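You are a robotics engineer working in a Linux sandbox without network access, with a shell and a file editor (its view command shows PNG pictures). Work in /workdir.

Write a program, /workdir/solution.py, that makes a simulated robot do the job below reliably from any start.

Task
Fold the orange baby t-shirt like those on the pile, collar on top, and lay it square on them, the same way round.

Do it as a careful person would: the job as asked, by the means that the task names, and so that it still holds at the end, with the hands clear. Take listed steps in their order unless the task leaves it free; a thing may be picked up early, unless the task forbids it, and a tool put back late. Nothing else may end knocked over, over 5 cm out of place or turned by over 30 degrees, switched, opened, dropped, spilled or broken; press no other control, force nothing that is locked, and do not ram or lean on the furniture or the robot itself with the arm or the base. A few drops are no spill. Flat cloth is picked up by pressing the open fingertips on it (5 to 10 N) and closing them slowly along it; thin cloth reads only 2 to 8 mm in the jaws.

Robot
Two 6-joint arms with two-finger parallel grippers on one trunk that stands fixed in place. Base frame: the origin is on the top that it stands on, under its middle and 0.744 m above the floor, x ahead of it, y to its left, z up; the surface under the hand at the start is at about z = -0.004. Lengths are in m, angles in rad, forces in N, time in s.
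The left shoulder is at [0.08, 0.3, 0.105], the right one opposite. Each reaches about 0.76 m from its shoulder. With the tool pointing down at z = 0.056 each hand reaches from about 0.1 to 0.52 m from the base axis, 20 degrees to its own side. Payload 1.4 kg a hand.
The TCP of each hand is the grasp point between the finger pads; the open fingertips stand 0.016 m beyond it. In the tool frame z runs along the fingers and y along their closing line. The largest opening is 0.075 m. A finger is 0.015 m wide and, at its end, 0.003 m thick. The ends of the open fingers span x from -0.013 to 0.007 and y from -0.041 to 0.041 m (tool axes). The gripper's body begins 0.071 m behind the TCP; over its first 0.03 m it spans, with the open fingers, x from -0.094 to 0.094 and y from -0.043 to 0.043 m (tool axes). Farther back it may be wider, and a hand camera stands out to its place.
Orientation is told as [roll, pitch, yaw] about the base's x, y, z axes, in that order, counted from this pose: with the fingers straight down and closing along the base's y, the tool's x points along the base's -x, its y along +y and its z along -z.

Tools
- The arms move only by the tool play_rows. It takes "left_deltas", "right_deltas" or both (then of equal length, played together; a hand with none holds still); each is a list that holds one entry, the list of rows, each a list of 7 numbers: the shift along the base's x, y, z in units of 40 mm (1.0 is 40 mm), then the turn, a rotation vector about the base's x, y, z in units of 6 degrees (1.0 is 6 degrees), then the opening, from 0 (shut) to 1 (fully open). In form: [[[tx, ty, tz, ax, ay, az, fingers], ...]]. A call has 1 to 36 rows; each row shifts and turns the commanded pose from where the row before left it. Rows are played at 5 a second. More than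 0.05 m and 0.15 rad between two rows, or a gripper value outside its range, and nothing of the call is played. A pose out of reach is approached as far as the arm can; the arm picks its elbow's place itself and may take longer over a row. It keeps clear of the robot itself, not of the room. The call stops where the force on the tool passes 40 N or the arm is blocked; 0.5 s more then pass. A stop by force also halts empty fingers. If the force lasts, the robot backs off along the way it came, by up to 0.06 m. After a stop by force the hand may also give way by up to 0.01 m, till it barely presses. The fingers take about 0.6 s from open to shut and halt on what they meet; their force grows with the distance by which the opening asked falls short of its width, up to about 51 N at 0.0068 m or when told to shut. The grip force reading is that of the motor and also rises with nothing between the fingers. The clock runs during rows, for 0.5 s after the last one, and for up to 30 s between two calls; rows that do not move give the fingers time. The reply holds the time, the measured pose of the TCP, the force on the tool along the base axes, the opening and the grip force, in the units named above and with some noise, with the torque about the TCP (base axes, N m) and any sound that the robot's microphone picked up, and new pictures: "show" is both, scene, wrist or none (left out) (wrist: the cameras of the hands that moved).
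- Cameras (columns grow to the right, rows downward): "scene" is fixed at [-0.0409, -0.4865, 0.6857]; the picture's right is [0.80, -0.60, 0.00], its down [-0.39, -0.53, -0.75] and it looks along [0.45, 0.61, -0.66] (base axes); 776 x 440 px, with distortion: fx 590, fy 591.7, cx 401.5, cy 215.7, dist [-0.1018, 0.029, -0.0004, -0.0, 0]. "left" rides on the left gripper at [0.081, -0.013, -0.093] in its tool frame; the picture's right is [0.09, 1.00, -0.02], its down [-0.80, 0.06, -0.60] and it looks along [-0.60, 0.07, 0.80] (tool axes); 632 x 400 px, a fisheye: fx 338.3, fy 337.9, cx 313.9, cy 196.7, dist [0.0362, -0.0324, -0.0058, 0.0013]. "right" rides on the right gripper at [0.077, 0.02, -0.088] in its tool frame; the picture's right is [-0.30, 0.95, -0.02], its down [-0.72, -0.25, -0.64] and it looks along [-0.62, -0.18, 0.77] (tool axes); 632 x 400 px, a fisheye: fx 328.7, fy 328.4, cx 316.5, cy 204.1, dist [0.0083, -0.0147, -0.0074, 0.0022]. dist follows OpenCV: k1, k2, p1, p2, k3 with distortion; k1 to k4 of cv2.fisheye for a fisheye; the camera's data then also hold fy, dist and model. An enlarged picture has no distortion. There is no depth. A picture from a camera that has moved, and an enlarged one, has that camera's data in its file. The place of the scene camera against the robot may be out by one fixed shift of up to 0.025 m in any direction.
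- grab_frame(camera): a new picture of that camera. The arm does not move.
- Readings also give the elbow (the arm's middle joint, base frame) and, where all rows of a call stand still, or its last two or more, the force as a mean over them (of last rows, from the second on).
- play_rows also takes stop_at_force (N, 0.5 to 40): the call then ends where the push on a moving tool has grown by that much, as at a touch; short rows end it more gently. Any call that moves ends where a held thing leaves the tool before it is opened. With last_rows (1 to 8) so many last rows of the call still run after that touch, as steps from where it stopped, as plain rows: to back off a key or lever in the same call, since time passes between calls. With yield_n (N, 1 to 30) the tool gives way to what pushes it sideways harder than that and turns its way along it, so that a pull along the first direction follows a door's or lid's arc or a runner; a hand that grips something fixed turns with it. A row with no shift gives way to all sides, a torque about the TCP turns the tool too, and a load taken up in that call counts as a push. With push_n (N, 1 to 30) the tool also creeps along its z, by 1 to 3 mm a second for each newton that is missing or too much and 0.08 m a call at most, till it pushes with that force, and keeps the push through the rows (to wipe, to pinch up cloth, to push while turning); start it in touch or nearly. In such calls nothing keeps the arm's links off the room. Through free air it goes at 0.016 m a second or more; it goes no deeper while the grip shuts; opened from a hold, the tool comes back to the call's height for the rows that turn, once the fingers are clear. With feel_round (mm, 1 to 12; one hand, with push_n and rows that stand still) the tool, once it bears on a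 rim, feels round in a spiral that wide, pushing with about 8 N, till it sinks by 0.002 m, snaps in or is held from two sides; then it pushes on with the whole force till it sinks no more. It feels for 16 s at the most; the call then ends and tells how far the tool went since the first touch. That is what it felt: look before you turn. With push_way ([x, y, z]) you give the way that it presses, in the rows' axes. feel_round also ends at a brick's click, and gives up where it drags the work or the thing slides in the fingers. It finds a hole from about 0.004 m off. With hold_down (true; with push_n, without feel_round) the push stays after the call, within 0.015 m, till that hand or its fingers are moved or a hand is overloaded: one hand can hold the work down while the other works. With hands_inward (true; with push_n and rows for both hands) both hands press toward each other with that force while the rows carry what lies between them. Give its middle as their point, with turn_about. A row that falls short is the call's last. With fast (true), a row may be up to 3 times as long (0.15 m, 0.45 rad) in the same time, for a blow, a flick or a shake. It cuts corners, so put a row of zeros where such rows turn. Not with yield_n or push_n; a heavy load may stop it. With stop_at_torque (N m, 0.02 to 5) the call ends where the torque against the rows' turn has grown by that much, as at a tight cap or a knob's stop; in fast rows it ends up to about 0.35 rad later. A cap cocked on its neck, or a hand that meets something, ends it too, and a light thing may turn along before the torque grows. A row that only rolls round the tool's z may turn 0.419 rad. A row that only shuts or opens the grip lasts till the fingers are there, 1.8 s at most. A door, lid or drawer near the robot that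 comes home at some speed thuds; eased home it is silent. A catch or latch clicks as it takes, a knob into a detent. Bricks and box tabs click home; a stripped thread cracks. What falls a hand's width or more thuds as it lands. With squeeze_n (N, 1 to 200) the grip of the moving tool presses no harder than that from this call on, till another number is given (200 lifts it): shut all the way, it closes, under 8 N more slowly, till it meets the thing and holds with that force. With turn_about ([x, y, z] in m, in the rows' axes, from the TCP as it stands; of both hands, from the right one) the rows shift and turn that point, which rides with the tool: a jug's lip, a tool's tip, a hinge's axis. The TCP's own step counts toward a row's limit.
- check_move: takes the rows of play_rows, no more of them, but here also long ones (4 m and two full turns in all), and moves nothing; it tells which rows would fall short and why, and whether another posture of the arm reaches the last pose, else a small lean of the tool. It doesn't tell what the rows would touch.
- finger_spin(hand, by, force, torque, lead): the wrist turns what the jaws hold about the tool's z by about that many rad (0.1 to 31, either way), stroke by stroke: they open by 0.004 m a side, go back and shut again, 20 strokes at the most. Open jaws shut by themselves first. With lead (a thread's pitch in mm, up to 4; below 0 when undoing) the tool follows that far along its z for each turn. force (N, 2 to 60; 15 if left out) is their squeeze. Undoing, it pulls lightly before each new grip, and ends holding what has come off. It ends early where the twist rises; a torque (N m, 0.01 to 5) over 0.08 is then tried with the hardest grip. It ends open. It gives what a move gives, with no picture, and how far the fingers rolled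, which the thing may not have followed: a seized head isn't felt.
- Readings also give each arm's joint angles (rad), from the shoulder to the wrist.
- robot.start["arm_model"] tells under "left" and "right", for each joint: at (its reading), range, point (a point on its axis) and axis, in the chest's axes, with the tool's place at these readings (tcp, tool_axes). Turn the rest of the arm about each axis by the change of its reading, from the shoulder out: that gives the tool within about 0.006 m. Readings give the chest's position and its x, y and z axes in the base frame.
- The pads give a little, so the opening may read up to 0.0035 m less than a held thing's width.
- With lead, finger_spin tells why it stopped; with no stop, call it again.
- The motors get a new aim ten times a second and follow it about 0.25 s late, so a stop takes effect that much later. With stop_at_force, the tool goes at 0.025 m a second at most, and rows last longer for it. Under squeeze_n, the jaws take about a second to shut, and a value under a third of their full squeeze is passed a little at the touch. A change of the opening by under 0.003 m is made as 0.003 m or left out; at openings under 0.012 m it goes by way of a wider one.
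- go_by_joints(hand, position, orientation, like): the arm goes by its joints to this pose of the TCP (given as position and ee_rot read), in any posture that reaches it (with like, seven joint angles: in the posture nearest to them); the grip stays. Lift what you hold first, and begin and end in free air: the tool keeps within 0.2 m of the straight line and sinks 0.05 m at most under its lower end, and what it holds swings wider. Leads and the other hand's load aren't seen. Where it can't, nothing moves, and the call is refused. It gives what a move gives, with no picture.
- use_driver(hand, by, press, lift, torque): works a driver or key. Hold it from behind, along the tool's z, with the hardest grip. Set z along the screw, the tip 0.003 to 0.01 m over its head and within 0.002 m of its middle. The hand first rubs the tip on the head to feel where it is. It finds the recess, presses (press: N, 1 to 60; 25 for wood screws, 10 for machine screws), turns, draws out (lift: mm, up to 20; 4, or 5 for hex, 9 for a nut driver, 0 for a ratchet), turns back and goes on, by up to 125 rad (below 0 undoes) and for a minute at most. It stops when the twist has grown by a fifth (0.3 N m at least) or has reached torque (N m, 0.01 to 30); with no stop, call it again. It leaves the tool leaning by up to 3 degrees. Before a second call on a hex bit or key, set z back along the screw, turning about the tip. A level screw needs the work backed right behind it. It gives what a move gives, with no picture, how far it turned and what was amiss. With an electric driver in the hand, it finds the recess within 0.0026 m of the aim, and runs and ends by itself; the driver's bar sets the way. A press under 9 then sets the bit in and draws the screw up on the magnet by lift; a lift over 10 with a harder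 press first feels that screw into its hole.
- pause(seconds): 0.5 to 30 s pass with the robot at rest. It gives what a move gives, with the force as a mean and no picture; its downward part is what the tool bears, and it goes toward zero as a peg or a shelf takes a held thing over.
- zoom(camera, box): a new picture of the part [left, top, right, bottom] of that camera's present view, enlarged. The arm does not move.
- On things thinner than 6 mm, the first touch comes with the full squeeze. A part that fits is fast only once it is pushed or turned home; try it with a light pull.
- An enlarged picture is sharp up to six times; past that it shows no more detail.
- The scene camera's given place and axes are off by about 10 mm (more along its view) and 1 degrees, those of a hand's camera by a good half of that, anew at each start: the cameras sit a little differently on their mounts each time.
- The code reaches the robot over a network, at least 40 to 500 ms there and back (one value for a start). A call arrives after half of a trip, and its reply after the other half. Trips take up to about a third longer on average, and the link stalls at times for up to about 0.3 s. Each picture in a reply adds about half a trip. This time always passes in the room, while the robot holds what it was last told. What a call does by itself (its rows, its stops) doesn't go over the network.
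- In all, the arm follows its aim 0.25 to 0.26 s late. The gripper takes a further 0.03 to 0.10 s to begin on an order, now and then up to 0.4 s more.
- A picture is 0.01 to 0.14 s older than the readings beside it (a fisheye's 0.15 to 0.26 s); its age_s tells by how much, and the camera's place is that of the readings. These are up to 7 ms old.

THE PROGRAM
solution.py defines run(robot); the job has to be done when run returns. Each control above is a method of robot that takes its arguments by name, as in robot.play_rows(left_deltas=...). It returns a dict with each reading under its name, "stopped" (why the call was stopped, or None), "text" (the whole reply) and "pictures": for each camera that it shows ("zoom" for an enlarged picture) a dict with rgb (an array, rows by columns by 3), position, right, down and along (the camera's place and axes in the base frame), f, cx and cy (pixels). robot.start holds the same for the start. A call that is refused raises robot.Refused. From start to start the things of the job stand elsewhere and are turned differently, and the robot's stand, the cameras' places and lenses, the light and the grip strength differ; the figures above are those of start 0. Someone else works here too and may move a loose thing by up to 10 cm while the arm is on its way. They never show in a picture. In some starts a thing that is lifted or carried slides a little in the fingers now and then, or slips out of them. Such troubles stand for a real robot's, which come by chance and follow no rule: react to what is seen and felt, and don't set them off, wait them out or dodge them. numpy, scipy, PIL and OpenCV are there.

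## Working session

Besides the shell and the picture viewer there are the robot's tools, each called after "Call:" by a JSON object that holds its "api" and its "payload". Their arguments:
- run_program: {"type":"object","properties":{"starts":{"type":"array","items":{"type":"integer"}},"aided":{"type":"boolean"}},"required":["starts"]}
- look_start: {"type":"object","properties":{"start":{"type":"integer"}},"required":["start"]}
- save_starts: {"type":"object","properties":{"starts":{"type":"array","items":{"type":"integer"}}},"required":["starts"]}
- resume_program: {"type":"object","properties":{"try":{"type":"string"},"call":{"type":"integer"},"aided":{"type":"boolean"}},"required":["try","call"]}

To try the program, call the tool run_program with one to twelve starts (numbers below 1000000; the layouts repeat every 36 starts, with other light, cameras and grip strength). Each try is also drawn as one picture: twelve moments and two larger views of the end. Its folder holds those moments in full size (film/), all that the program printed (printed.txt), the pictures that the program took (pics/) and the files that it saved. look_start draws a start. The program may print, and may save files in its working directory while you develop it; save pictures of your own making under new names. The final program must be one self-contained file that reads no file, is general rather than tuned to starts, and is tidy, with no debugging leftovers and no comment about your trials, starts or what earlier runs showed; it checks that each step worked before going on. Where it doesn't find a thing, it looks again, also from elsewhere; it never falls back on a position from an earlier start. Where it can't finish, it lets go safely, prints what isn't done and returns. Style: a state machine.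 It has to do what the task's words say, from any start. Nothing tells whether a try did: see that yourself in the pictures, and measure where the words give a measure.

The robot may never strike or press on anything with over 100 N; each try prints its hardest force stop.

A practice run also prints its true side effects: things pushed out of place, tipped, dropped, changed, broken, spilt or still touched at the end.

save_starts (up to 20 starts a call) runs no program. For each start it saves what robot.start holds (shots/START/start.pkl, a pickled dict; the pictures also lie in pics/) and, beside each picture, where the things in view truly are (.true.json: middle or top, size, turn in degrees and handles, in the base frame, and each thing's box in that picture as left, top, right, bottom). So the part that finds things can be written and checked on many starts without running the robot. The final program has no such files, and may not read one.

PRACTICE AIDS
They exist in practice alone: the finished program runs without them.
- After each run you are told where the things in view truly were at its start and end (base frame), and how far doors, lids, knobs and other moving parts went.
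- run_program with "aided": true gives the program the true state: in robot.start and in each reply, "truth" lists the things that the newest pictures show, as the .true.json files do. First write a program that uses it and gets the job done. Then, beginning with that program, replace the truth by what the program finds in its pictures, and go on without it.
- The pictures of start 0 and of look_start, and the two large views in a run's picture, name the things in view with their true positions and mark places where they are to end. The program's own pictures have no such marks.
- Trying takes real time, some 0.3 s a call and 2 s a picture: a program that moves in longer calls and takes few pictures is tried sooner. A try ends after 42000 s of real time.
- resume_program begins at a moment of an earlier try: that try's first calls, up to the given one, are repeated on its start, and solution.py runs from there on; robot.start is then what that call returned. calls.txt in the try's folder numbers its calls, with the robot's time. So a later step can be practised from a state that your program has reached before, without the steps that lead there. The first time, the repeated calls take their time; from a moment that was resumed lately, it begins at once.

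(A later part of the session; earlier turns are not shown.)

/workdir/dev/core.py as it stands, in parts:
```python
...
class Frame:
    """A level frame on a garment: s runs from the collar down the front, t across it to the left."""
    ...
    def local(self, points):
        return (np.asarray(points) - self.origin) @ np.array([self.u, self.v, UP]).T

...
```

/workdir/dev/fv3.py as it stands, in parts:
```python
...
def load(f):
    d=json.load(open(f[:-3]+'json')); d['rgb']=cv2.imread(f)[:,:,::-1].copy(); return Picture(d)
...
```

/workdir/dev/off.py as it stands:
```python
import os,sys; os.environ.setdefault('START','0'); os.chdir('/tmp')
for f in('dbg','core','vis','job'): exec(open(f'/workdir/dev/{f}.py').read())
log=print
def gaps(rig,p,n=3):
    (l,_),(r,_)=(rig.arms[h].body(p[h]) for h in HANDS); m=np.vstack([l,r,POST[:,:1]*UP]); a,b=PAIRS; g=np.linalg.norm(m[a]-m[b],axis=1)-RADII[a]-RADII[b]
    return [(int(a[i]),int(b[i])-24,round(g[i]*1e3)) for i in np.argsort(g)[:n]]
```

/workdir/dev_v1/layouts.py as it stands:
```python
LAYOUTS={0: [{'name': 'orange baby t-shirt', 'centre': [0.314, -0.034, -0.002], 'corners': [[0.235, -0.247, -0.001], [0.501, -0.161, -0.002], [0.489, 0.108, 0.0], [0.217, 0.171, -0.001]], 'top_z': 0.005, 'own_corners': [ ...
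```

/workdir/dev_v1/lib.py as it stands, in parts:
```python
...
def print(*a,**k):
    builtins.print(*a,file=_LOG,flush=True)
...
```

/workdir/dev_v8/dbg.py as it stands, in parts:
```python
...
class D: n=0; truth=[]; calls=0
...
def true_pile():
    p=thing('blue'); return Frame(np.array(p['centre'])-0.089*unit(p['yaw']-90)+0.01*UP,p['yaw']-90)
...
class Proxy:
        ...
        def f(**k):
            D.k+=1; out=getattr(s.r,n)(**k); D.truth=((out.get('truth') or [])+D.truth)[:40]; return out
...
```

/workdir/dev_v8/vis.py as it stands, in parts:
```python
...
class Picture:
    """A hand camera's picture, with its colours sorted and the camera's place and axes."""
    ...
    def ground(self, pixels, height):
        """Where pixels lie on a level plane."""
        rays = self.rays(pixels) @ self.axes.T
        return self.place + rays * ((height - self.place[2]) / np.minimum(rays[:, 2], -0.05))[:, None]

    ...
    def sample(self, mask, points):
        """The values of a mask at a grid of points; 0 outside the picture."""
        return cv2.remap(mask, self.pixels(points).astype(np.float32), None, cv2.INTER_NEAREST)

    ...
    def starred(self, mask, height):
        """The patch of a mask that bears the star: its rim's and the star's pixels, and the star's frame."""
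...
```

```bash
cd /workdir && cat dev/core.py
```

```text
"""Folds the orange baby t-shirt and lays it on the pile.

Both hands pinch the flat shirt along its right fold line, lift it and lay it down again so that both sides and
sleeves end up underneath. The left hand then pinches that strip across its middle with the long edges of its
fingers. Lifted there, the strip hangs folded in half, and is laid on the pile with the collar on top.
"""
import copy
import functools
import re
from collections import Counter, namedtuple

import cv2
import numpy as np
from scipy.optimize import least_squares
from scipy.spatial.transform import Rotation
from scipy.stats import theilslopes

HANDS = ("left", "right")
SIDE = {"left": 1, "right": -1}
UP = np.array([0.0, 0.0, 1.0])
DOWN = np.diag([-1.0, 1.0, -1.0])                # tool axes with the fingers straight down


class Trouble(Exception):
    """A step did not work."""


# ---------------------------------------------------------------- geometry

def turn(vector):
    return cv2.Rodrigues(np.asarray(vector, float))[0]


def turn_vector(matrix):
    return Rotation.from_matrix(matrix).as_rotvec()


def unit(degrees):
    return np.array([np.cos(np.radians(degrees)), np.sin(np.radians(degrees)), 0.0])


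def heading(vector):
    return np.degrees(np.arctan2(vector[1], vector[0]))


def tool(yaw, tilt=0.0):
    """Tool axes: turned by yaw, then tilted so that the fingers point toward that heading (degrees)."""
    return turn(np.radians(tilt) * unit(yaw - 90)) @ turn(np.radians(yaw) * UP) @ DOWN


def camera_pose(data):
    axes = Rotation.from_matrix(np.array([data["right"], data["down"], data["along"]]).T).as_matrix()
    return np.array(data["position"], float), axes


class Frame:
    """A level frame on a garment: s runs from the collar down the front, t across it to the left."""

    def __init__(self, origin, yaw):
        self.origin, self.yaw = np.array(origin, float), yaw
        self.u, self.v = unit(yaw), unit(yaw + 90)

    def __call__(self, s, t, z=0.0):
        return self.origin + s * self.u + t * self.v + z * UP

    def local(self, points):
        return (np.asarray(points) - self.origin) @ np.array([self.u, self.v, UP]).T

    def toward(self, other, share):
        return Frame(self.origin + share * (other.origin - self.origin), self.yaw + share * (other.yaw - self.yaw))


# ---------------------------------------------------------------- the arms

JOINTS = [0, 1, 3, 4, 5, 6]                      # the readings that belong to real joints
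TIP = np.array([-0.003, 0.0, 0.016])             # fingertips, in the tool frame
CORNERS = np.array([[0.1, 0.0, -0.075], [0.1, 0.0, -0.11], [-0.094, 0.043, -0.071], [-0.094, -0.043, -0.071]])
STIFFNESS = np.array([80.0, 80.0, 70.0, 10.0, 10.0, 10.0])            # N m / rad
FLEX = np.array([0.0, 0.00075, 0.0024, 0.0037, 0.018, 0.0])           # rad / N m, unseen by the motors
# Likely errors of an arm: six joint zeros, its camera's turn and shift, its foot's turn and shift.
ARM_ERRORS = np.r_[0.004, 0.005, 0.009, 0.05, 0.03, 0.025, np.repeat([0.01, 0.0045, 0.009, 0.006], 3)]
# An arm as balls (link; x, y, z from its foot and radius in mm): upper arm upright, forearm level, fingers down.
BALLS = np.array([
    [0, 20, 0, 40, 65], [0, 20, 0, 100, 60], [1, 20, 0, 160, 45], [1, 20, 0, 210, 40], [1, 20, 0, 260, 42],
    [1, 20, 0, 310, 47], [1, 15, 0, 370, 60], [2, 50, 0, 410, 65], [2, 125, 0, 410, 40], [2, 175, 0, 400, 35],
    [2, 225, 0, 380, 40], [2, 268, 0, 370, 50], [3, 310, 0, 345, 25], [3, 347, 0, 298, 42], [4, 265, 0, 295, 33],
    [5, 268, 0, 245, 32], [5, 245, 30, 205, 25], [5, 245, -30, 205, 25], [5, 305, 30, 205, 25],
    [5, 305, -30, 205, 25], [5, 255, 0, 170, 28], [5, 232, 0, 135, 14], [5, 200, 0, 252, 12], [5, 150, 0, 228, 28]])
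POST = np.array([[20, 70], [70, 42]] + [[z, 18] for z in range(110, 520, 30)]) / 1000    # the trunk: z and radius
LINK = BALLS[:, 0]
WRIST = slice(12, 16)
RADII = np.r_[BALLS[:, 4] / 1000, BALLS[:, 4] / 1000, POST[:, 1]]
_OWNER, _LINK = np.repeat([0, 1, 2], [len(BALLS), len(BALLS), len(POST)]), np.r_[LINK, LINK, [0] * len(POST)]
PAIRS = np.where((_OWNER[:, None] < _OWNER) | (_OWNER[:, None] == _OWNER) & (_LINK[:, None] < 2) & (_LINK > 2))
_WIDE_BERTH = (_OWNER[PAIRS[0]] != _OWNER[PAIRS[1]]) & ((_OWNER[PAIRS[1]] == 1) | (_LINK[PAIRS[0]] < 3))
CLEARANCE = np.where(_WIDE_BERTH, 0.05, 0.015)


class Arm:
    """Kinematics of one arm. Poses are those of the fingertips; q are true joint angles, not the motors'."""

    def __init__(self, model, chest, picture):
        self.zero = np.array(model["at"])[JOINTS]
        self.points = np.array(model["point"])[JOINTS] + chest
        self.axes = np.array(model["axis"])[JOINTS]
        self.axes /= np.linalg.norm(self.axes, axis=1)[:, None]
        self.rest = Rotation.from_matrix(np.array(model["tool_axes"]).T).as_matrix()
        self.tip = np.array(model["tcp"]) + chest + self.rest @ TIP
        self.foot = self.points[0] * [1, 1, 0]
        self.balls = self.foot + BALLS[:, 1:4] / 1000
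        p, a = self.points, self.axes
        wrist = p[4] + a[4] * np.linalg.solve(np.array([a[4], -a[5], np.cross(a[4], a[5])]).T, p[5] - p[4])[0]
        self.wrist = self.rest.T @ (wrist - self.tip)
        self.links = [np.hypot(*(p[1] - p[0])[:2])] + [
            np.linalg.norm(np.cross(d, a[1])) for d in (p[2] - p[1], p[3] - p[2], wrist - p[3])]
        self.signs = np.sign([a[0, 2], 1, 1, 1, a[4, 0], a[5, 2]])
        place, axes = camera_pose(picture)
        self.lens, self.lens_axes = self.rest.T @ (place - self.tip), self.rest.T @ axes
        self.sight = self.lens_axes @ [0.0, -0.22, 0.975]    # the middle of the view above the fingers
        self.balls[-1, 1] += self.lens[1]
        self.ranges = np.array(model["range"])[JOINTS].T + [[0.06], [-0.06]]
        self.offsets = np.zeros(6)
        self.set_errors(np.zeros(18))
        self.offsets = self.zero - self.exact(self.tip, self.rest)
        self.ranges[0, 2] = self.offsets[2] + 0.25           # the elbow stays a little bent
        self.set_errors(np.zeros(18))
        square = self.offsets + np.radians([0, 0, 90, -90, 0, 0])
        (self.tip, self.rest, self.points, self.axes, _), self.zero = self.chain(square), square

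    def set_errors(self, errors):
        self.errors = errors
        self.low, self.high = self.ranges + errors[:6]
        self.foot_turn = turn(errors[12:15])
        self.foot_shift = self.foot + errors[15:18] - self.foot_turn @ self.foot

    def chain(self, q, as_read=False):
        """Fingertips, tool axes, each joint's point and axis, and the middles of the balls."""
        rot, shift = (np.eye(3), np.zeros(3)) if as_read else (self.foot_turn, self.foot_shift)
        points, axes, balls = [], [], []
        for link, (point, axis, angle) in enumerate(zip(self.points, self.axes, q - self.zero)):
            points.append(rot @ point + shift)
            axes.append(rot @ axis)
            rot = rot @ turn(axis * angle)
            shift = points[-1] - rot @ point
            balls.append(self.balls[LINK == link] @ rot.T + shift)
        return rot @ self.tip + shift, rot @ self.rest, np.array(points), np.array(axes), np.vstack(balls)

    def pose(self, q):
        return Pose(*self.chain(q)[:2])

    def slack(self, q):
        """How far the joints stand from their motors: zero errors, and flex under the arm's weight."""
        tip, _, points, axes, _ = self.chain(q)
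        ends = np.vstack([points, tip])
        torques = np.zeros(6)
        for link, weight in enumerate([15.0, 10.0, 4.5, 4.0, 6.0], 1):
            torques[:link + 1] -= weight * np.cross(axes, ends[link:link + 2].mean(0) - points)[:link + 1, 2]
        return self.errors[:6] + FLEX * torques

    def true_angles(self, motors):
        return motors + self.slack(motors)

    def command(self, q):
        """The pose to tell the robot, so that its joints come to stand at q."""
        return self.chain(q - self.slack(q), as_read=True)[:2]

    def camera(self, motors):
        tip, rot, _ = self.pose(self.true_angles(motors))
        return tip + rot @ (self.lens + self.errors[9:12]), rot @ turn(self.errors[6:9]) @ self.lens_axes

    def exact(self, tip, rot):
        """Joint angles for a pose, whatever their ranges."""
        l0, l1, l2, l3 = self.links
        tip, rot = self.foot_turn.T @ (tip - self.foot_shift), self.foot_turn.T @ rot
        w = tip + rot @ self.wrist - self.foot - self.points[1] * UP
        swing = np.arctan2(w[1], w[0])
        m = turn(-swing * UP) @ rot
        pitch = np.arctan2(-m[0, 2], -m[2, 2])
        x, z = np.hypot(w[0], w[1]) - l0 + l3 * np.sin(pitch), w[2] + l3 * np.cos(pitch)
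        r = np.hypot(x, z)
        upper = np.arctan2(x, z) - np.arccos(np.clip((r * r + l1 * l1 - l2 * l2) / (2 * r * l1), -1, 1))
        elbow = np.arccos(np.clip((r * r - l1 * l1 - l2 * l2) / (2 * l1 * l2), -1, 1))
        angles = [swing, upper, elbow, pitch - upper - elbow,
                  np.arcsin(np.clip(m[1, 2], -1, 1)), np.arctan2(-m[1, 0], m[1, 1])]
        return np.array(angles) * self.signs + self.offsets

    def misfit(self, q, goal, floor, pile):
        """Weighted errors of q against a goal pose, each followed by its slopes."""
        tip, rot, points, axes, balls = self.chain(q)

        def term(weight, point, error):
            return weight * np.c_[error, np.cross(axes, point - points).T]

        offset, direction, weights = goal.care
        point, wrist = tip + rot @ offset, tip + rot @ self.wrist
        outward = np.cross(axes[1], UP)
        limits = [outward @ term(30, wrist, wrist - self.foot - 0.07 * outward)]
        limits += [UP @ term(100, corner, corner - min(floor, goal.tip[2]) - 0.006)
                   for corner in tip + (CORNERS - TIP) @ rot.T]
        for ball, radius in zip(balls[WRIST], RADII[WRIST]) if pile else ():
            gap = ball - pile(*np.clip(pile.local(ball), [0, -0.085, -1], [0.18, 0.085, 0]))
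            way = gap / (np.linalg.norm(gap) + 1e-9)
            limits.append(way @ term(60, ball, gap - (radius + 0.022) * way))
        return np.vstack([term(150, point, point - goal.tip - goal.rot @ offset),
                          0.3 * np.c_[turn_vector(rot @ goal.rot.T), axes.T],
                          np.diag(weights) @ np.c_[(rot - goal.rot) @ direction, np.cross(axes, rot @ direction).T],
                          [limit * (limit[0] < 0) for limit in limits]])

    def body(self, q):
        """The balls' middles as the robot reckons them, and their slopes."""
        _, _, points, axes, balls = self.chain(q - self.errors[:6], as_read=True)
        return balls, np.cross(axes, balls[:, None] - points) * (np.arange(6) <= LINK[:, None])[..., None]

    def pressing(self, q, force, offset):
        """Joint aims that make the soft joints, standing at q, press down with a force at an offset from the tips."""
        tip, _, points, axes, _ = self.chain(q)
        aim = q - force * np.cross(axes, tip + offset - points)[:, 2] / STIFFNESS
        return np.clip(aim, self.low - 0.02, self.high + 0.02)


# What counts where a pose can't be met: a point from the fingertips, a tool direction, and that one's weights.
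ANY_WAY = (np.zeros(3), UP, [0, 0, 0])
LEVEL_JAWS = (np.zeros(3), np.array([0.0, 1.0, 0.0]), [2, 2, 5])
Pose = namedtuple("Pose", "tip rot care", defaults=[ANY_WAY])


class Rig:
    """Moves the hands. A goal maps hands to poses; a posture maps hands to joint angles."""

    def __init__(self, robot):
        self.robot, self.reading = robot, robot.start
        chest = np.array(robot.start["chest position"])
        self.arms = {h: Arm(robot.start["arm_model"][h], chest, robot.start["pictures"][h]) for h in HANDS}
        self.posture, self.command = {}, {}
        self.start_from_readings(HANDS)
        self.opening = {h: 1.0 for h in HANDS}
        self.table, self.pile = -0.004, None

    def start_from_readings(self, hands):
        for h in hands:
            rot = Rotation.from_euler("xyz", self.reading[h + "_ee_rot"]).as_matrix() @ DOWN
            self.command[h] = np.array(self.reading[h + "_position"]) + rot @ TIP, rot
            self.posture[h] = self.arms[h].true_angles(self.motors(h))

    def set_errors(self, hand, errors):
        self.posture[hand] = self.posture[hand] + errors[:6] - self.arms[hand].errors[:6]
        self.arms[hand].set_errors(errors)

    def motors(self, hand):
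        return np.array(self.reading[hand + "_joint angles"])[JOINTS]

    def aim(self, hand):
        return self.arms[hand].pose(self.posture[hand])

    def tip(self, hand):
        return self.arms[hand].pose(self.arms[hand].true_angles(self.motors(hand))).tip

    def width(self, hand):
        return self.reading[hand + "_grip_width"]

    def holds(self, hand):
        return self.opening[hand] == 0 and 0.001 < self.width(hand) < 0.02

    def crowding(self, posture):
        """By how much the closest pairs of balls fall short of their clearance, each followed by its slopes."""
        (left, left_slopes), (right, right_slopes) = (self.arms[h].body(posture[h]) for h in HANDS)
        middles = np.vstack([left, right, POST[:, :1] * UP])
        slopes = np.zeros((len(middles), 12, 3))
        slopes[:len(left), :6], slopes[len(left):2 * len(left), 6:] = left_slopes, right_slopes
        a, b = PAIRS
        lengths = np.linalg.norm(middles[a] - middles[b], axis=1)
        gaps = lengths - RADII[a] - RADII[b] - CLEARANCE
        return np.array([np.r_[gaps[i], (slopes[a[i]] - slopes[b[i]]) @ (middles[a[i]] - middles[b[i]]) / lengths[i]]
                         * (gaps[i] < 0) for i in np.argsort(gaps)[:6]])

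    def solve(self, goal, near, afresh=False):
        """The posture that puts the fingertips at the goal, the tools as near to its axes as the room allows."""
        moving = np.repeat([h in goal for h in HANDS], 6)
        hands = [h for h in HANDS if h in goal]
        low, high, first, exact = np.hstack([
            (self.arms[h].low, self.arms[h].high, near[h], self.arms[h].exact(*goal[h][:2])) for h in hands])

        def posture(x):
            return dict(near, **dict(zip(hands, np.reshape(x, (-1, 6)))))

        @functools.lru_cache(1)
        def terms(*x):
            qs = posture(x)
            rows = [40 * self.crowding(qs)[:, np.r_[True, moving]]]
            for i, h in enumerate(hands):
                own = self.arms[h].misfit(qs[h], goal[h], self.table, self.pile)
                rows.append(np.c_[own[:, 0], own[:, 1:] @ np.eye(6, len(x), 6 * i)])
            return np.vstack(rows + [0.03 * np.c_[x - first, np.eye(len(x))]])

        def descend(start):
            fit = least_squares(lambda x: terms(*start + x)[:, 0], 0 * start, lambda x: terms(*start + x)[:, 1:],
                                (low - start, high - start), x_scale=0.03, ftol=1e-4, max_nfev=150)
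            return fit.cost, start + fit.x

        if np.all((exact > low) & (exact < high)) and abs(terms(*exact)[:-len(exact), 0]).max() < 0.1:
            return posture(exact)
        fits = [descend(np.clip(start, low + 0.01, high - 0.01)) for start in ([first, exact] if afresh else [first])]
        return posture(min(fits, key=lambda fit: fit[0])[1])

    def postures(self, goals, afresh=False):
        """The present posture, and one for each of the goals in turn."""
        postures = [dict(self.posture)]
        for goal in goals:
            postures.append(self.solve(goal, postures[-1], afresh and len(postures) == 1))
        return postures

    def plan(self, goals, step=0.04, afresh=False):
        """Postures, row by row, that take the fingertips along straight lines; afresh, the first leg may curve."""
        knots, path = self.postures(goals, afresh), []
        for goal, before, after in zip(goals, knots, knots[1:]):
            ends = {h: (self.arms[h].pose(before[h]), self.arms[h].pose(after[h])) for h in goal}
            swing = max(abs(after[h] - before[h]).max() for h in goal)
            count = max(int(swing / 0.15), *(self.rows_between(a, b, step, 0.13) for a, b in ends.values()))
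            for f in np.arange(1, count) / count:
                between = {}
                for h, (a, b) in ends.items():
                    tip, rot, _ = self.arms[h].pose(before[h] + f * (after[h] - before[h]))
                    line = a.tip + f * (b.tip - a.tip)
                    curve = np.r_[tip[:2], max(tip[2], line[2])]
                    between[h] = Pose(curve, rot) if afresh and before is knots[0] else Pose(line, rot, goal[h].care)
                path.append(self.solve(between, path[-1] if path else before))
            path.append(after)
        return path

    @staticmethod
    def rows_between(a, b, step, angle):
        far = max(np.linalg.norm(b[0] - a[0]) / step, np.linalg.norm(turn_vector(b[1] @ a[1].T)) / angle)
        return max(1, int(np.ceil(far)))

    def commands(self, posture):
        return {h: self.arms[h].command(posture[h]) for h in HANDS}

    def rows(self, path, openings):
        """The arguments that make the robot go through the postures."""
        poses = [self.command] + [self.commands(posture) for posture in path]
        return {h + "_deltas": [[np.r_[(b[h][0] - a[h][0] - (b[h][1] - a[h][1]) @ TIP) / 0.04,
                                       turn_vector(b[h][1] @ a[h][1].T) / np.radians(6), opening[h]].tolist()
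                                 for a, b, opening in zip(poses, poses[1:], openings)]] for h in HANDS}

    def free(self, path):
        """Whether the robot can go through the postures without meeting itself."""
        picks = [path[i] for i in np.unique(np.linspace(0, len(path) - 1, 36).round().astype(int))]
        text = self.robot.check_move(**self.rows(picks, [self.opening] * len(picks)))["text"]
        if "fall short" in text: log('   chk', text[:170].replace('\n', ' '))  #DEV
        return "fall short" not in text

    def play(self, path, openings=None, **options):
        """Goes through the postures, with one change of the openings for each; passes over rows that fall short."""
        todo, short_rows = [], 0
        for posture, opening in zip(path, openings or [{}] * len(path)):
            self.opening = dict(self.opening, **opening)
            todo.append((dict(self.posture, **posture), self.opening))
        while todo:
            part, last, poses = [], self.posture, self.command
            while todo and len(part) < 36:
                posture, opening = todo[0]
                aims = self.commands(posture)
                if max(self.rows_between(poses[h], aims[h], 0.046, 0.142) for h in HANDS) > 1:
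                    todo.insert(0, ({h: (last[h] + posture[h]) / 2 for h in HANDS}, opening))
                else:
                    part.append(todo.pop(0))
                    last, poses = posture, aims
            self.reading = self.robot.play_rows(**self.rows(*zip(*part)), **options)
            short = {key.split()[0]: int(re.search(r"\d+", text).group())
                     for key, text in self.reading.items() if "out of reach" in key}
            done = min(short.values(), default=len(part))
            self.posture, self.command = dict(part[done - 1][0]), self.commands(part[done - 1][0])
            self.start_from_readings(HANDS if self.reading["stopped"] else short)
            logcall(self, HANDS)  #DEV
            todo, short_rows = part[done:] + todo, short_rows + bool(short)
            if self.reading["stopped"] or short_rows > 8:
                raise Trouble("a move was cut short")

    def move(self, goals, step=0.04, settle=0, opening=None, **options):
        path = self.plan(goals, step)
        path += path[-1:] * settle
        self.play(path, None if opening is None else [{h: opening for h in goals[-1]}] * len(path), **options)

    def travel(self, goal, opening=None):
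        """Goes through free air, in any posture, if the way is clear."""
        path = self.plan([goal], afresh=True)
        if not self.free(path):
            return False
        self.play(path + 2 * path[-1:], [opening or {}] * (len(path) + 2))
        return True

    def shift(self, hands, offsets, care=ANY_WAY, **options):
        """Moves the hands through offsets from their present aims."""
        self.move([{h: Pose(self.aim(h).tip + offset, self.aim(h).rot, care) for h in hands}
                   for offset in offsets], **options)

    def pinch(self, hand, pose, force, offset=0.0, other_goal=()):
        """From just over the pose: presses the open fingers on the cloth, shuts them slowly and eases off."""
        arm, spot = self.arms[hand], pose.tip

        def over(point, height):
            return self.solve({hand: pose._replace(tip=point + height * UP)}, self.posture)[hand]

        self.move([dict(other_goal, **{hand: pose._replace(tip=spot + 0.02 * UP)})], settle=1)
        aim = spot + 0.7 * (spot - self.tip(hand)) * [1, 1, 0]
        self.play([{hand: over(aim, height)} for height in np.linspace(0.016, -0.008, 7)]
                  + [{hand: arm.pressing(over(aim, -0.004), share * force, offset)} for share in (0.25, 0.4, 0.6, 0.6)])
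        aim[2] = self.tip(hand)[2]
        log('touch', ints((self.tip(hand) - spot) * 1e3), ints(np.degrees(turn_vector(pose.rot.T @ arm.pose(arm.true_angles(self.motors(hand)))[1]))))  #DEV
        touch = over(aim, 0)
        closing = self.opening[hand] * np.r_[1, np.linspace(1, 0, 6), 0]
        self.play([{hand: arm.pressing(touch, force + 0.2 * (i % 2), offset)} for i in range(len(closing))],
                  [{hand: value} for value in closing])
        log('shut', hand[0], round(self.width(hand) * 1e3, 1), ints((self.tip(hand) - spot) * 1e3), ints(np.degrees(turn_vector(pose.rot.T @ arm.pose(arm.true_angles(self.motors(hand)))[1]))), 'F', round(self.reading[hand + '_ft_force'][2]))  #DEV
        errors = arm.errors.copy()
        errors[[11, 17]] -= np.clip(self.tip(hand)[2] - self.table, -0.012, 0.012)      # the tips are on the table
        self.play([{hand: arm.pressing(touch, force / 2, offset)}, {hand: over(aim, 0.008)}])
        if self.holds(hand):
            self.set_errors(hand, errors)
        return self.width(hand)

    def pat(self, hand, over, on, force, offset):
        """Goes by one pose to another, presses down there for a moment and comes back."""
        path = self.plan([{hand: over}])
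        above, touch = path[-1], self.solve({hand: on}, path[-1])
        halfway = {hand: (above[hand] + touch[hand]) / 2}
        press = [{hand: self.arms[hand].pressing(touch[hand], share * force, offset)}
                 for share in (0.3, 0.6, 0.9, 1, 0.95, 0.5)]
        self.play(path + [above, halfway, touch] + press + [touch, halfway, above])

    def let_go(self, hands, away=0.0, opening=0.2):
        """Opens and draws the fingers off the cloth along away, then up."""
        self.shift(hands, [0.0005 * i * UP for i in (1, 2, 3)], opening=opening)
        self.shift(hands, [away + 0.008 * UP, 1.3 * away + 0.06 * UP], step=0.02)

    def picture(self, hand):
        self.reading = dict(self.reading, **self.robot.grab_frame(camera=hand))
        keep(self, hand, Picture(self.reading["pictures"][hand], self.arms[hand].camera(self.motors(hand))))  #DEV
        return Picture(self.reading["pictures"][hand], self.arms[hand].camera(self.motors(hand)))

    def look(self, hand, pose):
        """The picture from that pose; None if the hand can't go there."""
        return self.picture(hand) if self.travel({hand: pose}, None if self.holds(hand) else {hand: 1.0}) else None

    def facing(self, hand, target, yaw, distance):
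        """An easy pose in which the camera sees the target, facing along yaw."""
        arm = self.arms[hand]
        rot = tool(yaw - heading(DOWN @ arm.lens_axes[:, 2]))
        for _ in range(4):
            tip = target - rot @ (arm.lens + distance * arm.sight)
            tip[2] = max(tip[2], self.table + 0.12)
            rot = arm.pose(self.solve({hand: Pose(tip, rot)}, self.posture, afresh=True)[hand]).rot
        return Pose(tip, rot)

    def above(self, hand, target, bearing, aside, height):
        """A pose in which the camera looks down on the target; it faces away from the arm's foot at bearing 0."""
        arm = self.arms[hand]
        yaw = heading(target - arm.foot) + bearing
        view = aside * unit(yaw) + 0.03 * unit(yaw - bearing) - height * UP
        rot = tool(yaw - heading(DOWN @ arm.lens_axes[:, 2]))
        axis = np.cross(rot @ arm.sight, view)
        rot = turn(axis / np.linalg.norm(axis) * np.arctan2(np.linalg.norm(axis), rot @ arm.sight @ view)) @ rot
        return Pose(target - view - rot @ arm.lens, rot, (arm.lens, arm.sight, [3, 3, 3]))
```

```bash
cd /workdir && cat dev/vis.py; cat dev/par0.py; cat dev/fv.py
```

```text
# ---------------------------------------------------------------- seeing

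_HALF = np.array([[0.344, 0.132], [0.134, 0.134], [0.1555, 0.175], [0.079, 0.220],
                  [0.038, 0.150], [-0.004, 0.055], [-0.014, 0.046], [-0.004, 0.0295]])
OUTLINE = np.vstack([_HALF, [[0.0, 0.0]], _HALF[::-1] * [1, -1]])     # the flat shirt, as (s, t)
FLAT_BOX = np.array([[0.0, -0.2], [0.33, 0.2]])
STAR_AT = 0.1153                                                       # s of the print on its front
_ANGLES = np.pi + np.arange(10) * np.pi / 5
STAR = np.tile([0.0406, 0.0181], 5)[:, None] * np.c_[np.cos(_ANGLES), np.sin(_ANGLES)]
STAR_AREA = cv2.contourArea(STAR.astype(np.float32))
_FOLDED_HALF = np.array([[0.173, 0.057], [0.155, 0.071], [0.06, 0.079], [0.018, 0.074], [0.007, 0.042]])
FOLDED_OUTLINE = np.vstack([_FOLDED_HALF, [[0.013, 0.0]], _FOLDED_HALF[::-1] * [1, -1]])
FOLDED_BOX = np.array([[0.0, -0.0815], [0.178, 0.0815]])
FOLDED_STAR_AT = 0.127
STRIP_LENGTH = 0.336
STRIP_BOX = np.array([[-0.01, -0.077], [STRIP_LENGTH, 0.077]])


def polygon_distance(points, polygon):
    """Distance of points from an anticlockwise polygon (below 0 inside), and its outward normal there."""
    sides = np.roll(polygon, -1, 0) - polygon
    gaps = points[:, None, :2] - polygon
    gaps = gaps - np.clip((gaps * sides).sum(2) / (sides * sides).sum(1), 0, 1)[..., None] * sides
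    nearest = (gaps * gaps).sum(2).argmin(1)
    gaps = gaps[np.arange(len(points)), nearest]
    normals = (sides[:, ::-1] * [1, -1] / np.hypot(*sides.T)[:, None])[nearest]
    return np.copysign(np.hypot(*gaps.T), (gaps * normals).sum(1)), normals


def align(points, outline, frame):
    """Shifts and turns a frame till its outline meets the points; also tells the share of them that it meets."""
    for scale in np.geomspace(0.015, 0.003, 14):
        local = frame.local(points)
        gap, normal = polygon_distance(local, outline)
        slope = np.c_[normal, local[:, 0] * normal[:, 1] - local[:, 1] * normal[:, 0]]
        weighted = slope.T / (1 + (gap / scale) ** 2)
        step = np.linalg.solve(weighted @ slope + np.diag([1, 1, 0.02]), weighted @ gap)
        frame = Frame(frame(*step[:2]), frame.yaw + np.degrees(step[2]))
    return frame, np.sum(abs(gap) < 0.008) / max(len(gap), 40)


class Picture:
    """A hand camera's picture, with its colours sorted and the camera's place and axes."""

    def __init__(self, data, pose=None):
        self.place, self.axes = pose or camera_pose(data)
        self.matrix = np.array([[data["f"], 0, data["cx"]], [0, data.get("fy", data["f"]), data["cy"]], [0, 0, 1.0]])
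        self.fisheye = data.get("model") == "fisheye"
        self.dist = np.array(data.get("dist", np.zeros(5)), float)
        self.rgb = data["rgb"]  #DEV
        image = cv2.GaussianBlur(data["rgb"].astype(np.float32), (0, 0), 0.8) + 3
        light = image.mean(2)
        white = np.median(image[light > np.percentile(light, 93)], axis=0)
        for _ in range(2):
            tint = np.log(image / white)
            neutral = (np.ptp(tint, axis=2) < 0.2) & (tint.mean(2) > -0.5)
            white = np.median(image[neutral], axis=0) if neutral.any() else white
        red, green, blue = np.moveaxis(np.log(image / white), 2, 0)
        self.light = (image / white).mean(2)
        self.warmth = red - blue
        orange = (self.warmth > 0.5) & (red - green > 0.22) & (green - blue > 0.08) & (self.light > 0.12)
        self.orange = cv2.morphologyEx(orange.astype(np.uint8), cv2.MORPH_OPEN, np.ones((3, 3)))
        self.blue = ((self.warmth < -0.22) & (blue > green) & (self.light > 0.25)).astype(np.uint8)
        self.pale = ((abs(self.warmth) < 0.25) & (self.light > 0.55)).astype(np.uint8)

    def rays(self, pixels):
        """Unit rays in the camera's axes."""
        undistort = cv2.fisheye.undistortPoints if self.fisheye else cv2.undistortPoints
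        flat = undistort(np.vstack([pixels, [0.0, 0.0]])[:, None], self.matrix, self.dist)[:-1, 0]
        rays = np.c_[flat, np.ones(len(flat))]
        return rays / np.linalg.norm(rays, axis=1)[:, None]

    def ground(self, pixels, height):
        """Where pixels lie on a level plane."""
        rays = self.rays(pixels) @ self.axes.T
        return self.place + rays * ((height - self.place[2]) / np.minimum(rays[:, 2], -0.05))[:, None]

    def pixels(self, points):
        local = ((np.asarray(points, float) - self.place) @ self.axes).reshape(-1, 1, 3)
        local[..., 2] = np.maximum(local[..., 2], 0.25 * np.hypot(local[..., 0], local[..., 1]) + 1e-6)
        project = cv2.fisheye.projectPoints if self.fisheye else cv2.projectPoints
        return project(local, np.zeros(3), np.zeros(3), self.matrix, self.dist)[0].reshape(*np.shape(points)[:-1], 2)

    def sample(self, mask, points):
        """The values of a mask at a grid of points; 0 outside the picture."""
        return cv2.remap(mask, self.pixels(points).astype(np.float32), None, cv2.INTER_NEAREST)

    def middle(self, mask, near):
        """The middle of the mask's patch that has the most area around a point, at that point's height; or None."""
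        x, y = np.mgrid[-0.35:0.35:0.005, -0.35:0.35:0.005]
        points = near + np.dstack([x, y, 0 * x])
        seen = self.sample(mask, points)
        patches = cv2.connectedComponents(seen)[1]
        best = patches == np.bincount(patches.ravel(), np.ravel(seen * np.exp(-(x * x + y * y) / 0.02))).argmax()
        return points[best].mean(0) if seen[best].sum() >= 60 else None

    def starred(self, mask, height):
        """The patch of a mask that bears the star: its rim's and the star's pixels, and the star's frame."""
        contours, tree = cv2.findContours(mask, cv2.RETR_CCOMP, cv2.CHAIN_APPROX_NONE)
        best = (0.006, None)
        for contour, links in zip(contours, tree[0] if contours else []):
            if links[3] < 0 or len(contour) < 40:
                continue
            points = self.ground(contour[:, 0], height)
            m = cv2.moments((points[:, :2] * 1000).astype(np.float32))
            size = np.sqrt(m["m00"] / STAR_AREA) / 1000
            if not 0.6 < size < 1.5:
                continue
            middle = np.array([m["m10"], m["m01"], 0]) / m["m00"] / 1000 + height * UP
            spokes = (points - middle)[:, :2] @ [1, 1j]
            star = Frame(middle, np.degrees(np.angle(-np.sum(spokes ** 5 / abs(spokes) ** 3))) / 5)
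            misfit = np.std(polygon_distance(star.local(points) / size, STAR)[0])
            if misfit < best[0]:
                best = (misfit, (contours[links[3]][:, 0], contour[:, 0], star))
        return best[1]

    def clear(self, pixels):
        """Those of the pixels that lie neither at the picture's rim nor at the dark fingers."""
        hidden = cv2.dilate((self.light < 0.3).astype(np.uint8), np.ones((7, 7)))
        hidden[:4] = hidden[-4:] = hidden[:, :4] = hidden[:, -4:] = 1
        return pixels[hidden[pixels[:, 1], pixels[:, 0]] == 0]

    def beside_table(self, pixels):
        """Those of the pixels that border on the bare table."""
        near = cv2.dilate(self.pale, np.ones((7, 7)))
        near[:4] = near[-4:] = near[:, :4] = near[:, -4:] = 0
        return pixels[near[pixels[:, 1], pixels[:, 0]] > 0]

    def outline(self, mask, frame, box, height):
        """Points nearby at which the mask's patches that reach into a box border on the bare table."""
        inside = np.dstack(np.mgrid[box[0, 0]:box[1, 0]:0.01, box[0, 1]:box[1, 1]:0.01])
        patches = cv2.connectedComponents(mask, ltype=cv2.CV_16U)[1]
        own = mask * np.isin(patches, self.sample(patches, frame(inside[..., :1], inside[..., 1:], height)))
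        rims = [contour[:, 0] for contour in cv2.findContours(own, cv2.RETR_EXTERNAL, cv2.CHAIN_APPROX_NONE)[0]]
        points = self.ground(self.beside_table(np.vstack([[0, 0], *rims]))[::3], frame.origin[2] + height)
        return points[np.linalg.norm(points - self.place, axis=1) < 0.5]


def frame_from_star(star, star_at, points, outline):
    """Of the five frames that a star allows, the one whose outline lies nearest to the points."""
    frames = [Frame(star.origin - star_at * unit(yaw), yaw) for yaw in star.yaw + 72 * np.arange(-2, 3)]
    return min(frames, key=lambda frame: np.minimum(abs(polygon_distance(frame.local(points), outline)[0]), 0.04).sum())


def sight_flat_shirt(picture, height):
    """The camera's place and axes in the flat shirt's frame, with their weights, or None."""
    found = picture.starred(picture.orange, height)
    if found is None:
        return None
    rim, star_rim, star = found
    rim = picture.beside_table(rim)[::4]
    if len(rim) < 60:
        return None
    frame = frame_from_star(star, STAR_AT, picture.ground(rim, height), OUTLINE)
    place, axes = frame.local(picture.place), turn(-np.radians(frame.yaw) * UP) @ picture.axes
    rays = picture.rays(np.vstack([rim, star_rim[::3]]))
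    for scale in np.geomspace(0.03, 0.002, 22):
        d = rays @ axes.T
        d[:, 2] = np.minimum(d[:, 2], -0.1)
        arm = -d * (place[2] / d[:, 2:])
        gap, normal = (np.concatenate(part) for part in zip(
            polygon_distance((place + arm)[:len(rim)], OUTLINE),
            polygon_distance((place + arm)[len(rim):], STAR + [STAR_AT, 0])))
        normal = np.c_[normal, -(normal * d[:, :2]).sum(1) / d[:, 2]]
        slope = np.c_[np.cross(arm, normal), normal]
        weight = 1 / (1 + (gap / scale) ** 2) / (scale ** 2 + 1e-4 * (slope[:, :3] ** 2).sum(1))
        info = slope.T @ (slope * weight[:, None])
        step = np.linalg.solve(info + np.diag([200.0] * 3 + [5e3] * 3), -slope.T @ (weight * gap))
        place, axes = place + step[3:], turn(step[:3]) @ axes
    return dict(place=place, axes=axes, info=info, fit=np.mean(abs(gap[:len(rim)]) < 0.004))


def calibrate(arms, sights, table):
    """Fits the shirt's frame and the arms' errors to sights of the shirt. None if they disagree."""
    arms = copy.deepcopy(arms)
    spread = np.r_[ARM_ERRORS, ARM_ERRORS, 1.0, 1.0, 0.008, 3.0, 0.025]
    first = sights[0]
    place, axes = arms[first["hand"]].camera(first["motors"])
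    yaw = heading((axes @ first["axes"].T)[:, 0])
    prior = np.r_[np.zeros(36), Frame(place, yaw)(*-first["place"])[:2], table, np.radians(yaw), 1.0]
    x = prior.copy()
    for _ in range(5):
        for i, hand in enumerate(HANDS):
            arms[hand].set_errors(x[18 * i:18 * i + 18])
        origin, spin, size = x[36:39], turn(x[39] * UP), x[40]
        info, pull, misfit = np.diag(spread ** -2.0), (prior - x) / spread ** 2, []
        for sight in sights:
            arm, at = arms[sight["hand"]], 18 * HANDS.index(sight["hand"])
            place, axes = arm.camera(sight["motors"])
            _, rot, points, hinges, _ = arm.chain(arm.true_angles(sight["motors"]))
            seen = spin @ sight["place"]
            gap = np.r_[turn_vector(spin @ sight["axes"] @ axes.T), origin + size * seen - place]
            slope = np.zeros((6, len(x)))
            for column, about, through in ((at, hinges, points), (at + 6, rot.T, place),
                                           (at + 12, np.eye(3), arm.foot), (39, -UP[None], origin)):
                slope[:, column:column + len(about)] = np.c_[about, np.cross(about, place - through)].T
            slope[3:, at + 9:at + 12], slope[3:, at + 15:at + 18] = rot, np.eye(3)
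            slope[3:, 36:39], slope[3:, 40] = -np.eye(3), -seen
            both, play = np.kron(np.eye(2), spin), 0.0025 * slope[:, at:at + 6]
            weight = np.linalg.inv(0.25 * both @ np.linalg.inv(sight["info"] + np.eye(6)) @ both.T + play @ play.T)
            info, pull = info + slope.T @ weight @ slope, pull + slope.T @ weight @ gap
            misfit.append(gap @ weight @ gap)
        x = x + np.linalg.solve(info, pull)
    log('calib', np.round(misfit), 'size', round(size, 3), *[np.degrees(x[a:a + 6]).round(1) for a in (0, 18)])  #DEV
    if max(misfit) > 60:
        return None
    return Frame(origin - 0.002 * UP, heading(spin[:, 0])), {h: arms[h].errors for h in HANDS}


def locate_folded(pictures, colour, height):
    """The frame on top of a folded shirt, from pictures taken from different sides; None if they don't show one."""
    finds = [(p, p.starred(getattr(p, colour), height)) for p in pictures if p]
    finds = [(p, *found) for p, found in finds if found]
    if len(finds) < 2:
        return None
    rays = [(star.origin - p.place) / np.linalg.norm(star.origin - p.place) for p, _, _, star in finds]
    across = [np.eye(3) - np.outer(ray, ray) for ray in rays]
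    prior = 0.1 * np.outer(UP, UP)
    star = np.linalg.solve(sum(across) + prior,
                           sum(m @ find[0].place for m, find in zip(across, finds)) + prior @ (height * UP))
    miss = max(np.linalg.norm(m @ (star - find[0].place)) for m, find in zip(across, finds))
    points = np.vstack([p.ground(p.clear(rim)[::3], star[2] - 0.008) for p, rim, _, _ in finds])
    points = points[np.linalg.norm(points - star, axis=1) < 0.16]
    rough = frame_from_star(Frame(star, finds[-1][3].yaw), FOLDED_STAR_AT, points, FOLDED_OUTLINE)
    frame, fit = align(points, FOLDED_OUTLINE, rough)
    log('pile fit', colour, len(finds), fit.round(2), 'dh', round((star[2] - height) * 1e3), 'miss', round(miss * 1e3, 1))  #DEV
    return frame if fit > 0.65 and miss < 0.008 else None


def measure_strip(picture, expected):
    """The frame on the middle line of the shirt with its sides folded under; None if no such strip is seen."""
    table, yaw = expected.origin[2], expected.yaw
    points = picture.outline(picture.orange, expected, STRIP_BOX, 0.006)
    if len(points) < 60:
        return None
    centre, sides, angle = cv2.minAreaRect(points[:, :2].astype(np.float32))
    rough = Frame([*centre, table], yaw + (angle + 90 * (sides[0] > sides[1]) - yaw) % 180 - 90)
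    local = rough.local(points)
    edges = [local[(abs(local[:, 0] - 0.02) < 0.12) & (side * local[:, 1] > 0.03)] for side in (1, -1)]
    if min(map(len, edges)) < 25:
        return None
    left, right = (np.array(theilslopes(edge[:, 1], edge[:, 0])[:2]) for edge in edges)
    slope, offset = (left + right) / 2
    middle = Frame(rough(0, offset), rough.yaw + np.degrees(slope))
    s, t, _ = middle.local(points).T
    ends = [s[(abs(t) < 0.03) & (side * s > 0.11)] for side in (-1, 1)]
    if min(map(len, ends)) < 3:
        return None
    neck, hem = map(np.median, ends)
    log('strip', ints([(hem - neck) * 1e3, *np.polyval(left - right, [-.11, 0, .15]) * 1e3]), D.truth and true_local(Frame(middle(neck, 0), middle.yaw), 2))  #DEV
    if not (0.29 < hem - neck < 0.38 and 0.11 < left[1] - right[1] < 0.2):
        return None
    return Frame(middle((neck + hem - STRIP_LENGTH) / 2, 0), middle.yaw)


def overhang(picture, mask, frame, box, height):
    """How far the mask's patches in a box reach out of it: at the collar, right, far end and left. None if unseen."""
    grid = np.dstack(np.mgrid[-0.12:box[1, 0] + 0.12:0.003, -0.2:0.2:0.003])
    seen = picture.sample(mask, frame(grid[..., :1], grid[..., 1:], height))
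    patches = cv2.connectedComponents(cv2.morphologyEx(seen, cv2.MORPH_OPEN, np.ones((3, 3))))[1]
    inside = np.all((grid > box[0]) & (grid < box[1]), axis=2)
    points = grid[np.isin(patches, patches[inside]) & (patches > 0)]
    return np.r_[box[0] - points.min(0), points.max(0) - box[1]] if len(points) >= 60 else None


def area_within(picture, mask, middle, radius):
    """The area that a mask covers of a level disc."""
    x, y = np.mgrid[-radius:radius:0.002, -radius:radius:0.002]
    return picture.sample(mask, middle + np.dstack([x, y, 0 * x]))[np.hypot(x, y) < radius].sum() * 0.002 ** 2
def fake(state,attr,ds,dt,dyaw=0):
    f=getattr(Job,state)
    @functools.wraps(f)
    def g(self):
        out=f(self)
        if self.visits[state]==1:
            F=getattr(self,attr); setattr(self,attr,Frame(F(ds,dt),F.yaw+dyaw)); log('FAKE',attr,ds,dt,dyaw)
            if attr=='pile': self.rig.pile=self.pile
        return out
    setattr(Job,state,g)
def miss(n):
    f=Rig.pinch; c=[0]
    def g(self,hand,pose,force,*a,**k):
        c[0]+=1
        if c[0] in n: log('FAKE miss'); return f(self,hand,pose._replace(tip=pose.tip+.035*UP),.1,*a,**k)
        return f(self,hand,pose,force,*a,**k)
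    Rig.pinch=g
def slip(state,hand):
    f=Rig.move; c=[0]
    def g(self,*a,**k):
        f(self,*a,**k)
        if D.tag==state and not c[0]:
            c[0]=1; log('FAKE slip'); self.play([{}]*2,[{hand:.5},{hand:0}])
    Rig.move=g
_V={}
for _v,_ks in _V.items():
    if start_no() in _ks: exec(_v); log(_v)
main=run
def run(robot): dev_run(main,robot)
# fv.py RUN [cols px]: final build: top view from the last picture, pile-sized box centred on the packet and turned as the true pile
import sys,glob,json
exec(open('/workdir/dev/off.py').read()); exec(open('/workdir/dev/layouts.py').read())
cols=int(sys.argv[2]) if sys.argv[2:] else 6; px=int(sys.argv[3]) if sys.argv[3:] else 230; half=.125; ims=[]; out=[]
for d0 in sorted([d for r in sys.argv[1].split(',') for d in glob.glob(f'/workdir/runs/{r}*')],key=lambda p:int(p.split('start')[-1])):
    k=int(d0.split('start')[-1]); f=sorted(glob.glob(d0+'/pics/*_left.png'))[-1]; d=json.load(open(f[:-3]+'json')); d['rgb']=cv2.imread(f)[:,:,::-1].copy(); c=Picture(d); D.truth=LAYOUTS[k%36]; P=true_pile(); z=P.origin[2]+.018
    st=c.starred(c.orange,z+.01)
    if not st: out.append(f'{k} no star'); continue
    l=P.local(c.ground(st[0],z))[:,:2]; lo,hi=l.min(0),l.max(0); F=Frame(P(*(lo+hi)/2,.018),P.yaw); _,sz,a=cv2.minAreaRect(l.astype(np.float32))
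    gr=np.linspace(half,-half,px); Sg,Tg=np.meshgrid(gr,gr,indexing='ij'); uv=c.pixels(F(Sg[...,None],Tg[...,None])).astype(np.float32)
    im=cv2.remap(c.rgb,uv[...,0],uv[...,1],cv2.INTER_LINEAR)[:,:,::-1].copy(); Q=lambda s,t:(int((half-t)/2/half*px),int((half-s)/2/half*px))
    cv2.rectangle(im,Q(.089,.0815),Q(-.089,-.0815),(0,255,0),1); cv2.putText(im,f'{k}({k%36})',(4,14),0,0.5,(0,0,255),1); ims.append(im)
    out.append(f'{k} {ints((hi-lo)*1e3)} {(a+45)%90-45:.0f}deg')
print('; '.join(out))
while len(ims)%cols: ims.append(ims[0]*0)
cv2.imwrite('/workdir/dev/m.png',np.vstack([np.hstack(ims[i:i+cols]) for i in range(0,len(ims),cols)]))
```

```bash
cd /workdir && cat > dev/fill.py <<'E'
import sys,glob,json
exec(open('/workdir/dev/off.py').read()); exec(open('/workdir/dev/layouts.py').read())
out=[]
for d0 in sorted([d for r in sys.argv[1].split(',') for d in glob.glob(f'/workdir/runs/{r}*')],key=lambda p:int(p.split('start')[-1])):
    k=int(d0.split('start')[-1]); f=sorted(glob.glob(d0+'/pics/*_left.png'))[-1]; d=json.load(open(f[:-3]+'json')); d['rgb']=cv2.imread(f)[:,:,::-1].copy(); c=Picture(d); D.truth=LAYOUTS[k%36]; P=true_pile(); z=P.origin[2]+.018
    st=c.starred(c.orange,z+.01)
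    if not st: print(k,'no star'); continue
    l=P.local(c.ground(st[0],z))[:,:2].astype(np.float32); ce,sz,a=cv2.minAreaRect(l); A=cv2.contourArea(l)
    F=Frame(P(*ce,.018),P.yaw+(a+45)%90-45)
    g=np.dstack(np.mgrid[-.089:.089:.003,-.0815:.0815:.003]); pts=F(g[...,:1],g[...,1:],-.018)
    so=F.local(st[2].origin)
    out.append((A/(sz[0]*sz[1]),k,A/(.178*.163),c.sample(c.blue,pts).mean(),so[0]*1e3,so[1]*1e3,(st[2].yaw-F.yaw+36)%72-36))
out=np.array(sorted(out))
np.set_printoptions(suppress=True,linewidth=150,precision=2)
print(len(out)); print(out[:10]); print('pct',np.percentile(out,[2,10,50,90,98],axis=0))
for k in (1054,1084): print(out[out[:,1]==k])
E
python3 dev/fill.py 061,062,065,066,067
```

```text
1084 no star
59
[[   0.76 1066.      0.72    0.     30.59    9.7    -5.85]
 [   0.79 1065.      0.82    0.     31.37   12.92   -2.24]
 [   0.79 1059.      0.65    0.     37.01   -1.78   -3.6 ]
 [   0.8  1085.      0.86    0.     33.02    5.31   -7.47]
 [   0.81 1060.      0.83    0.     38.79   -0.74    0.7 ]
 [   0.82 1049.      0.88    0.     31.82    4.55   -3.87]
 [   0.82 1080.      0.96    0.     34.46   -1.77   -1.02]
 [   0.82 1046.      0.75    0.     45.47    7.95   -1.75]
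 [   0.82 1070.      0.85    0.     37.91   -3.63    0.43]
 [   0.83 1072.      0.77    0.     26.64    1.33   -1.49]]
pct [[   0.79 1033.16    0.71    0.     18.14   -3.58   -7.18]
 [   0.82 1037.8     0.75    0.     26.24   -0.95   -5.87]
 [   0.87 1061.      0.83    0.     31.92    3.87   -2.57]
 [   0.9  1085.2     0.93    0.01   38.17    8.13    0.31]
 [   0.9  1089.84    0.97    0.02   44.7     9.89    0.84]]
[[   0.89 1054.      0.86    0.      9.26    4.26   -6.67]]
[]
```

```bash
cd /workdir && ls runs/067_start1084 runs/067_start1084/pics | head -50; cat runs/067_start1084/printed.txt | head
```

```text
runs/067_start1084:
calls.txt
film
film.png
pics
printed.txt
solution.py

runs/067_start1084/pics:
000_left.json
000_left.png
000_right.json
000_right.png
000_scene.json
000_scene.png
006_right.json
006_right.png
009_right.json
009_right.png
013_right.json
013_right.png
016_right.json
016_right.png
022_left.json
022_left.png
026_left.json
026_left.png
029_left.json
029_left.png
033_left.json
033_left.png
039_left.json
039_left.png
048_right.json
048_right.png
066_left.json
066_left.png
069_left.json
069_left.png
074_left.json
074_left.png
078_left.json
078_left.png
082_left.json
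082_left.png
091_left.json
091_left.png
107_left.json
107_left.png
The shirt is folded and lies on the pile.
```

View /workdir/runs/067_start1084/pics/107_left.png

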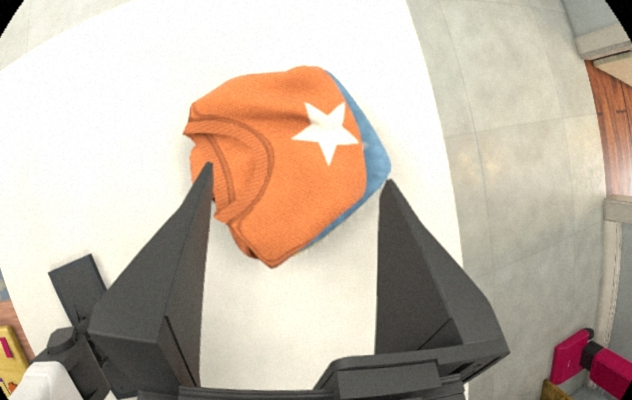

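```bash
cd /workdir && python3 dev/fv.py 065 6 230
```

```text
1056 [185,148] 7deg; 1057 [182,145] -4deg; 1058 [182,160] 0deg; 1059 [161,146] 1deg; 1060 [180,166] 2deg; 1061 [171,148] 1deg; 1062 [176,153] 1deg; 1063 [184,151] 0deg; 1064 [183,149] 4deg; 1065 [184,164] -2deg; 1066 [181,153] 2deg; 1067 [188,160] 9deg
```

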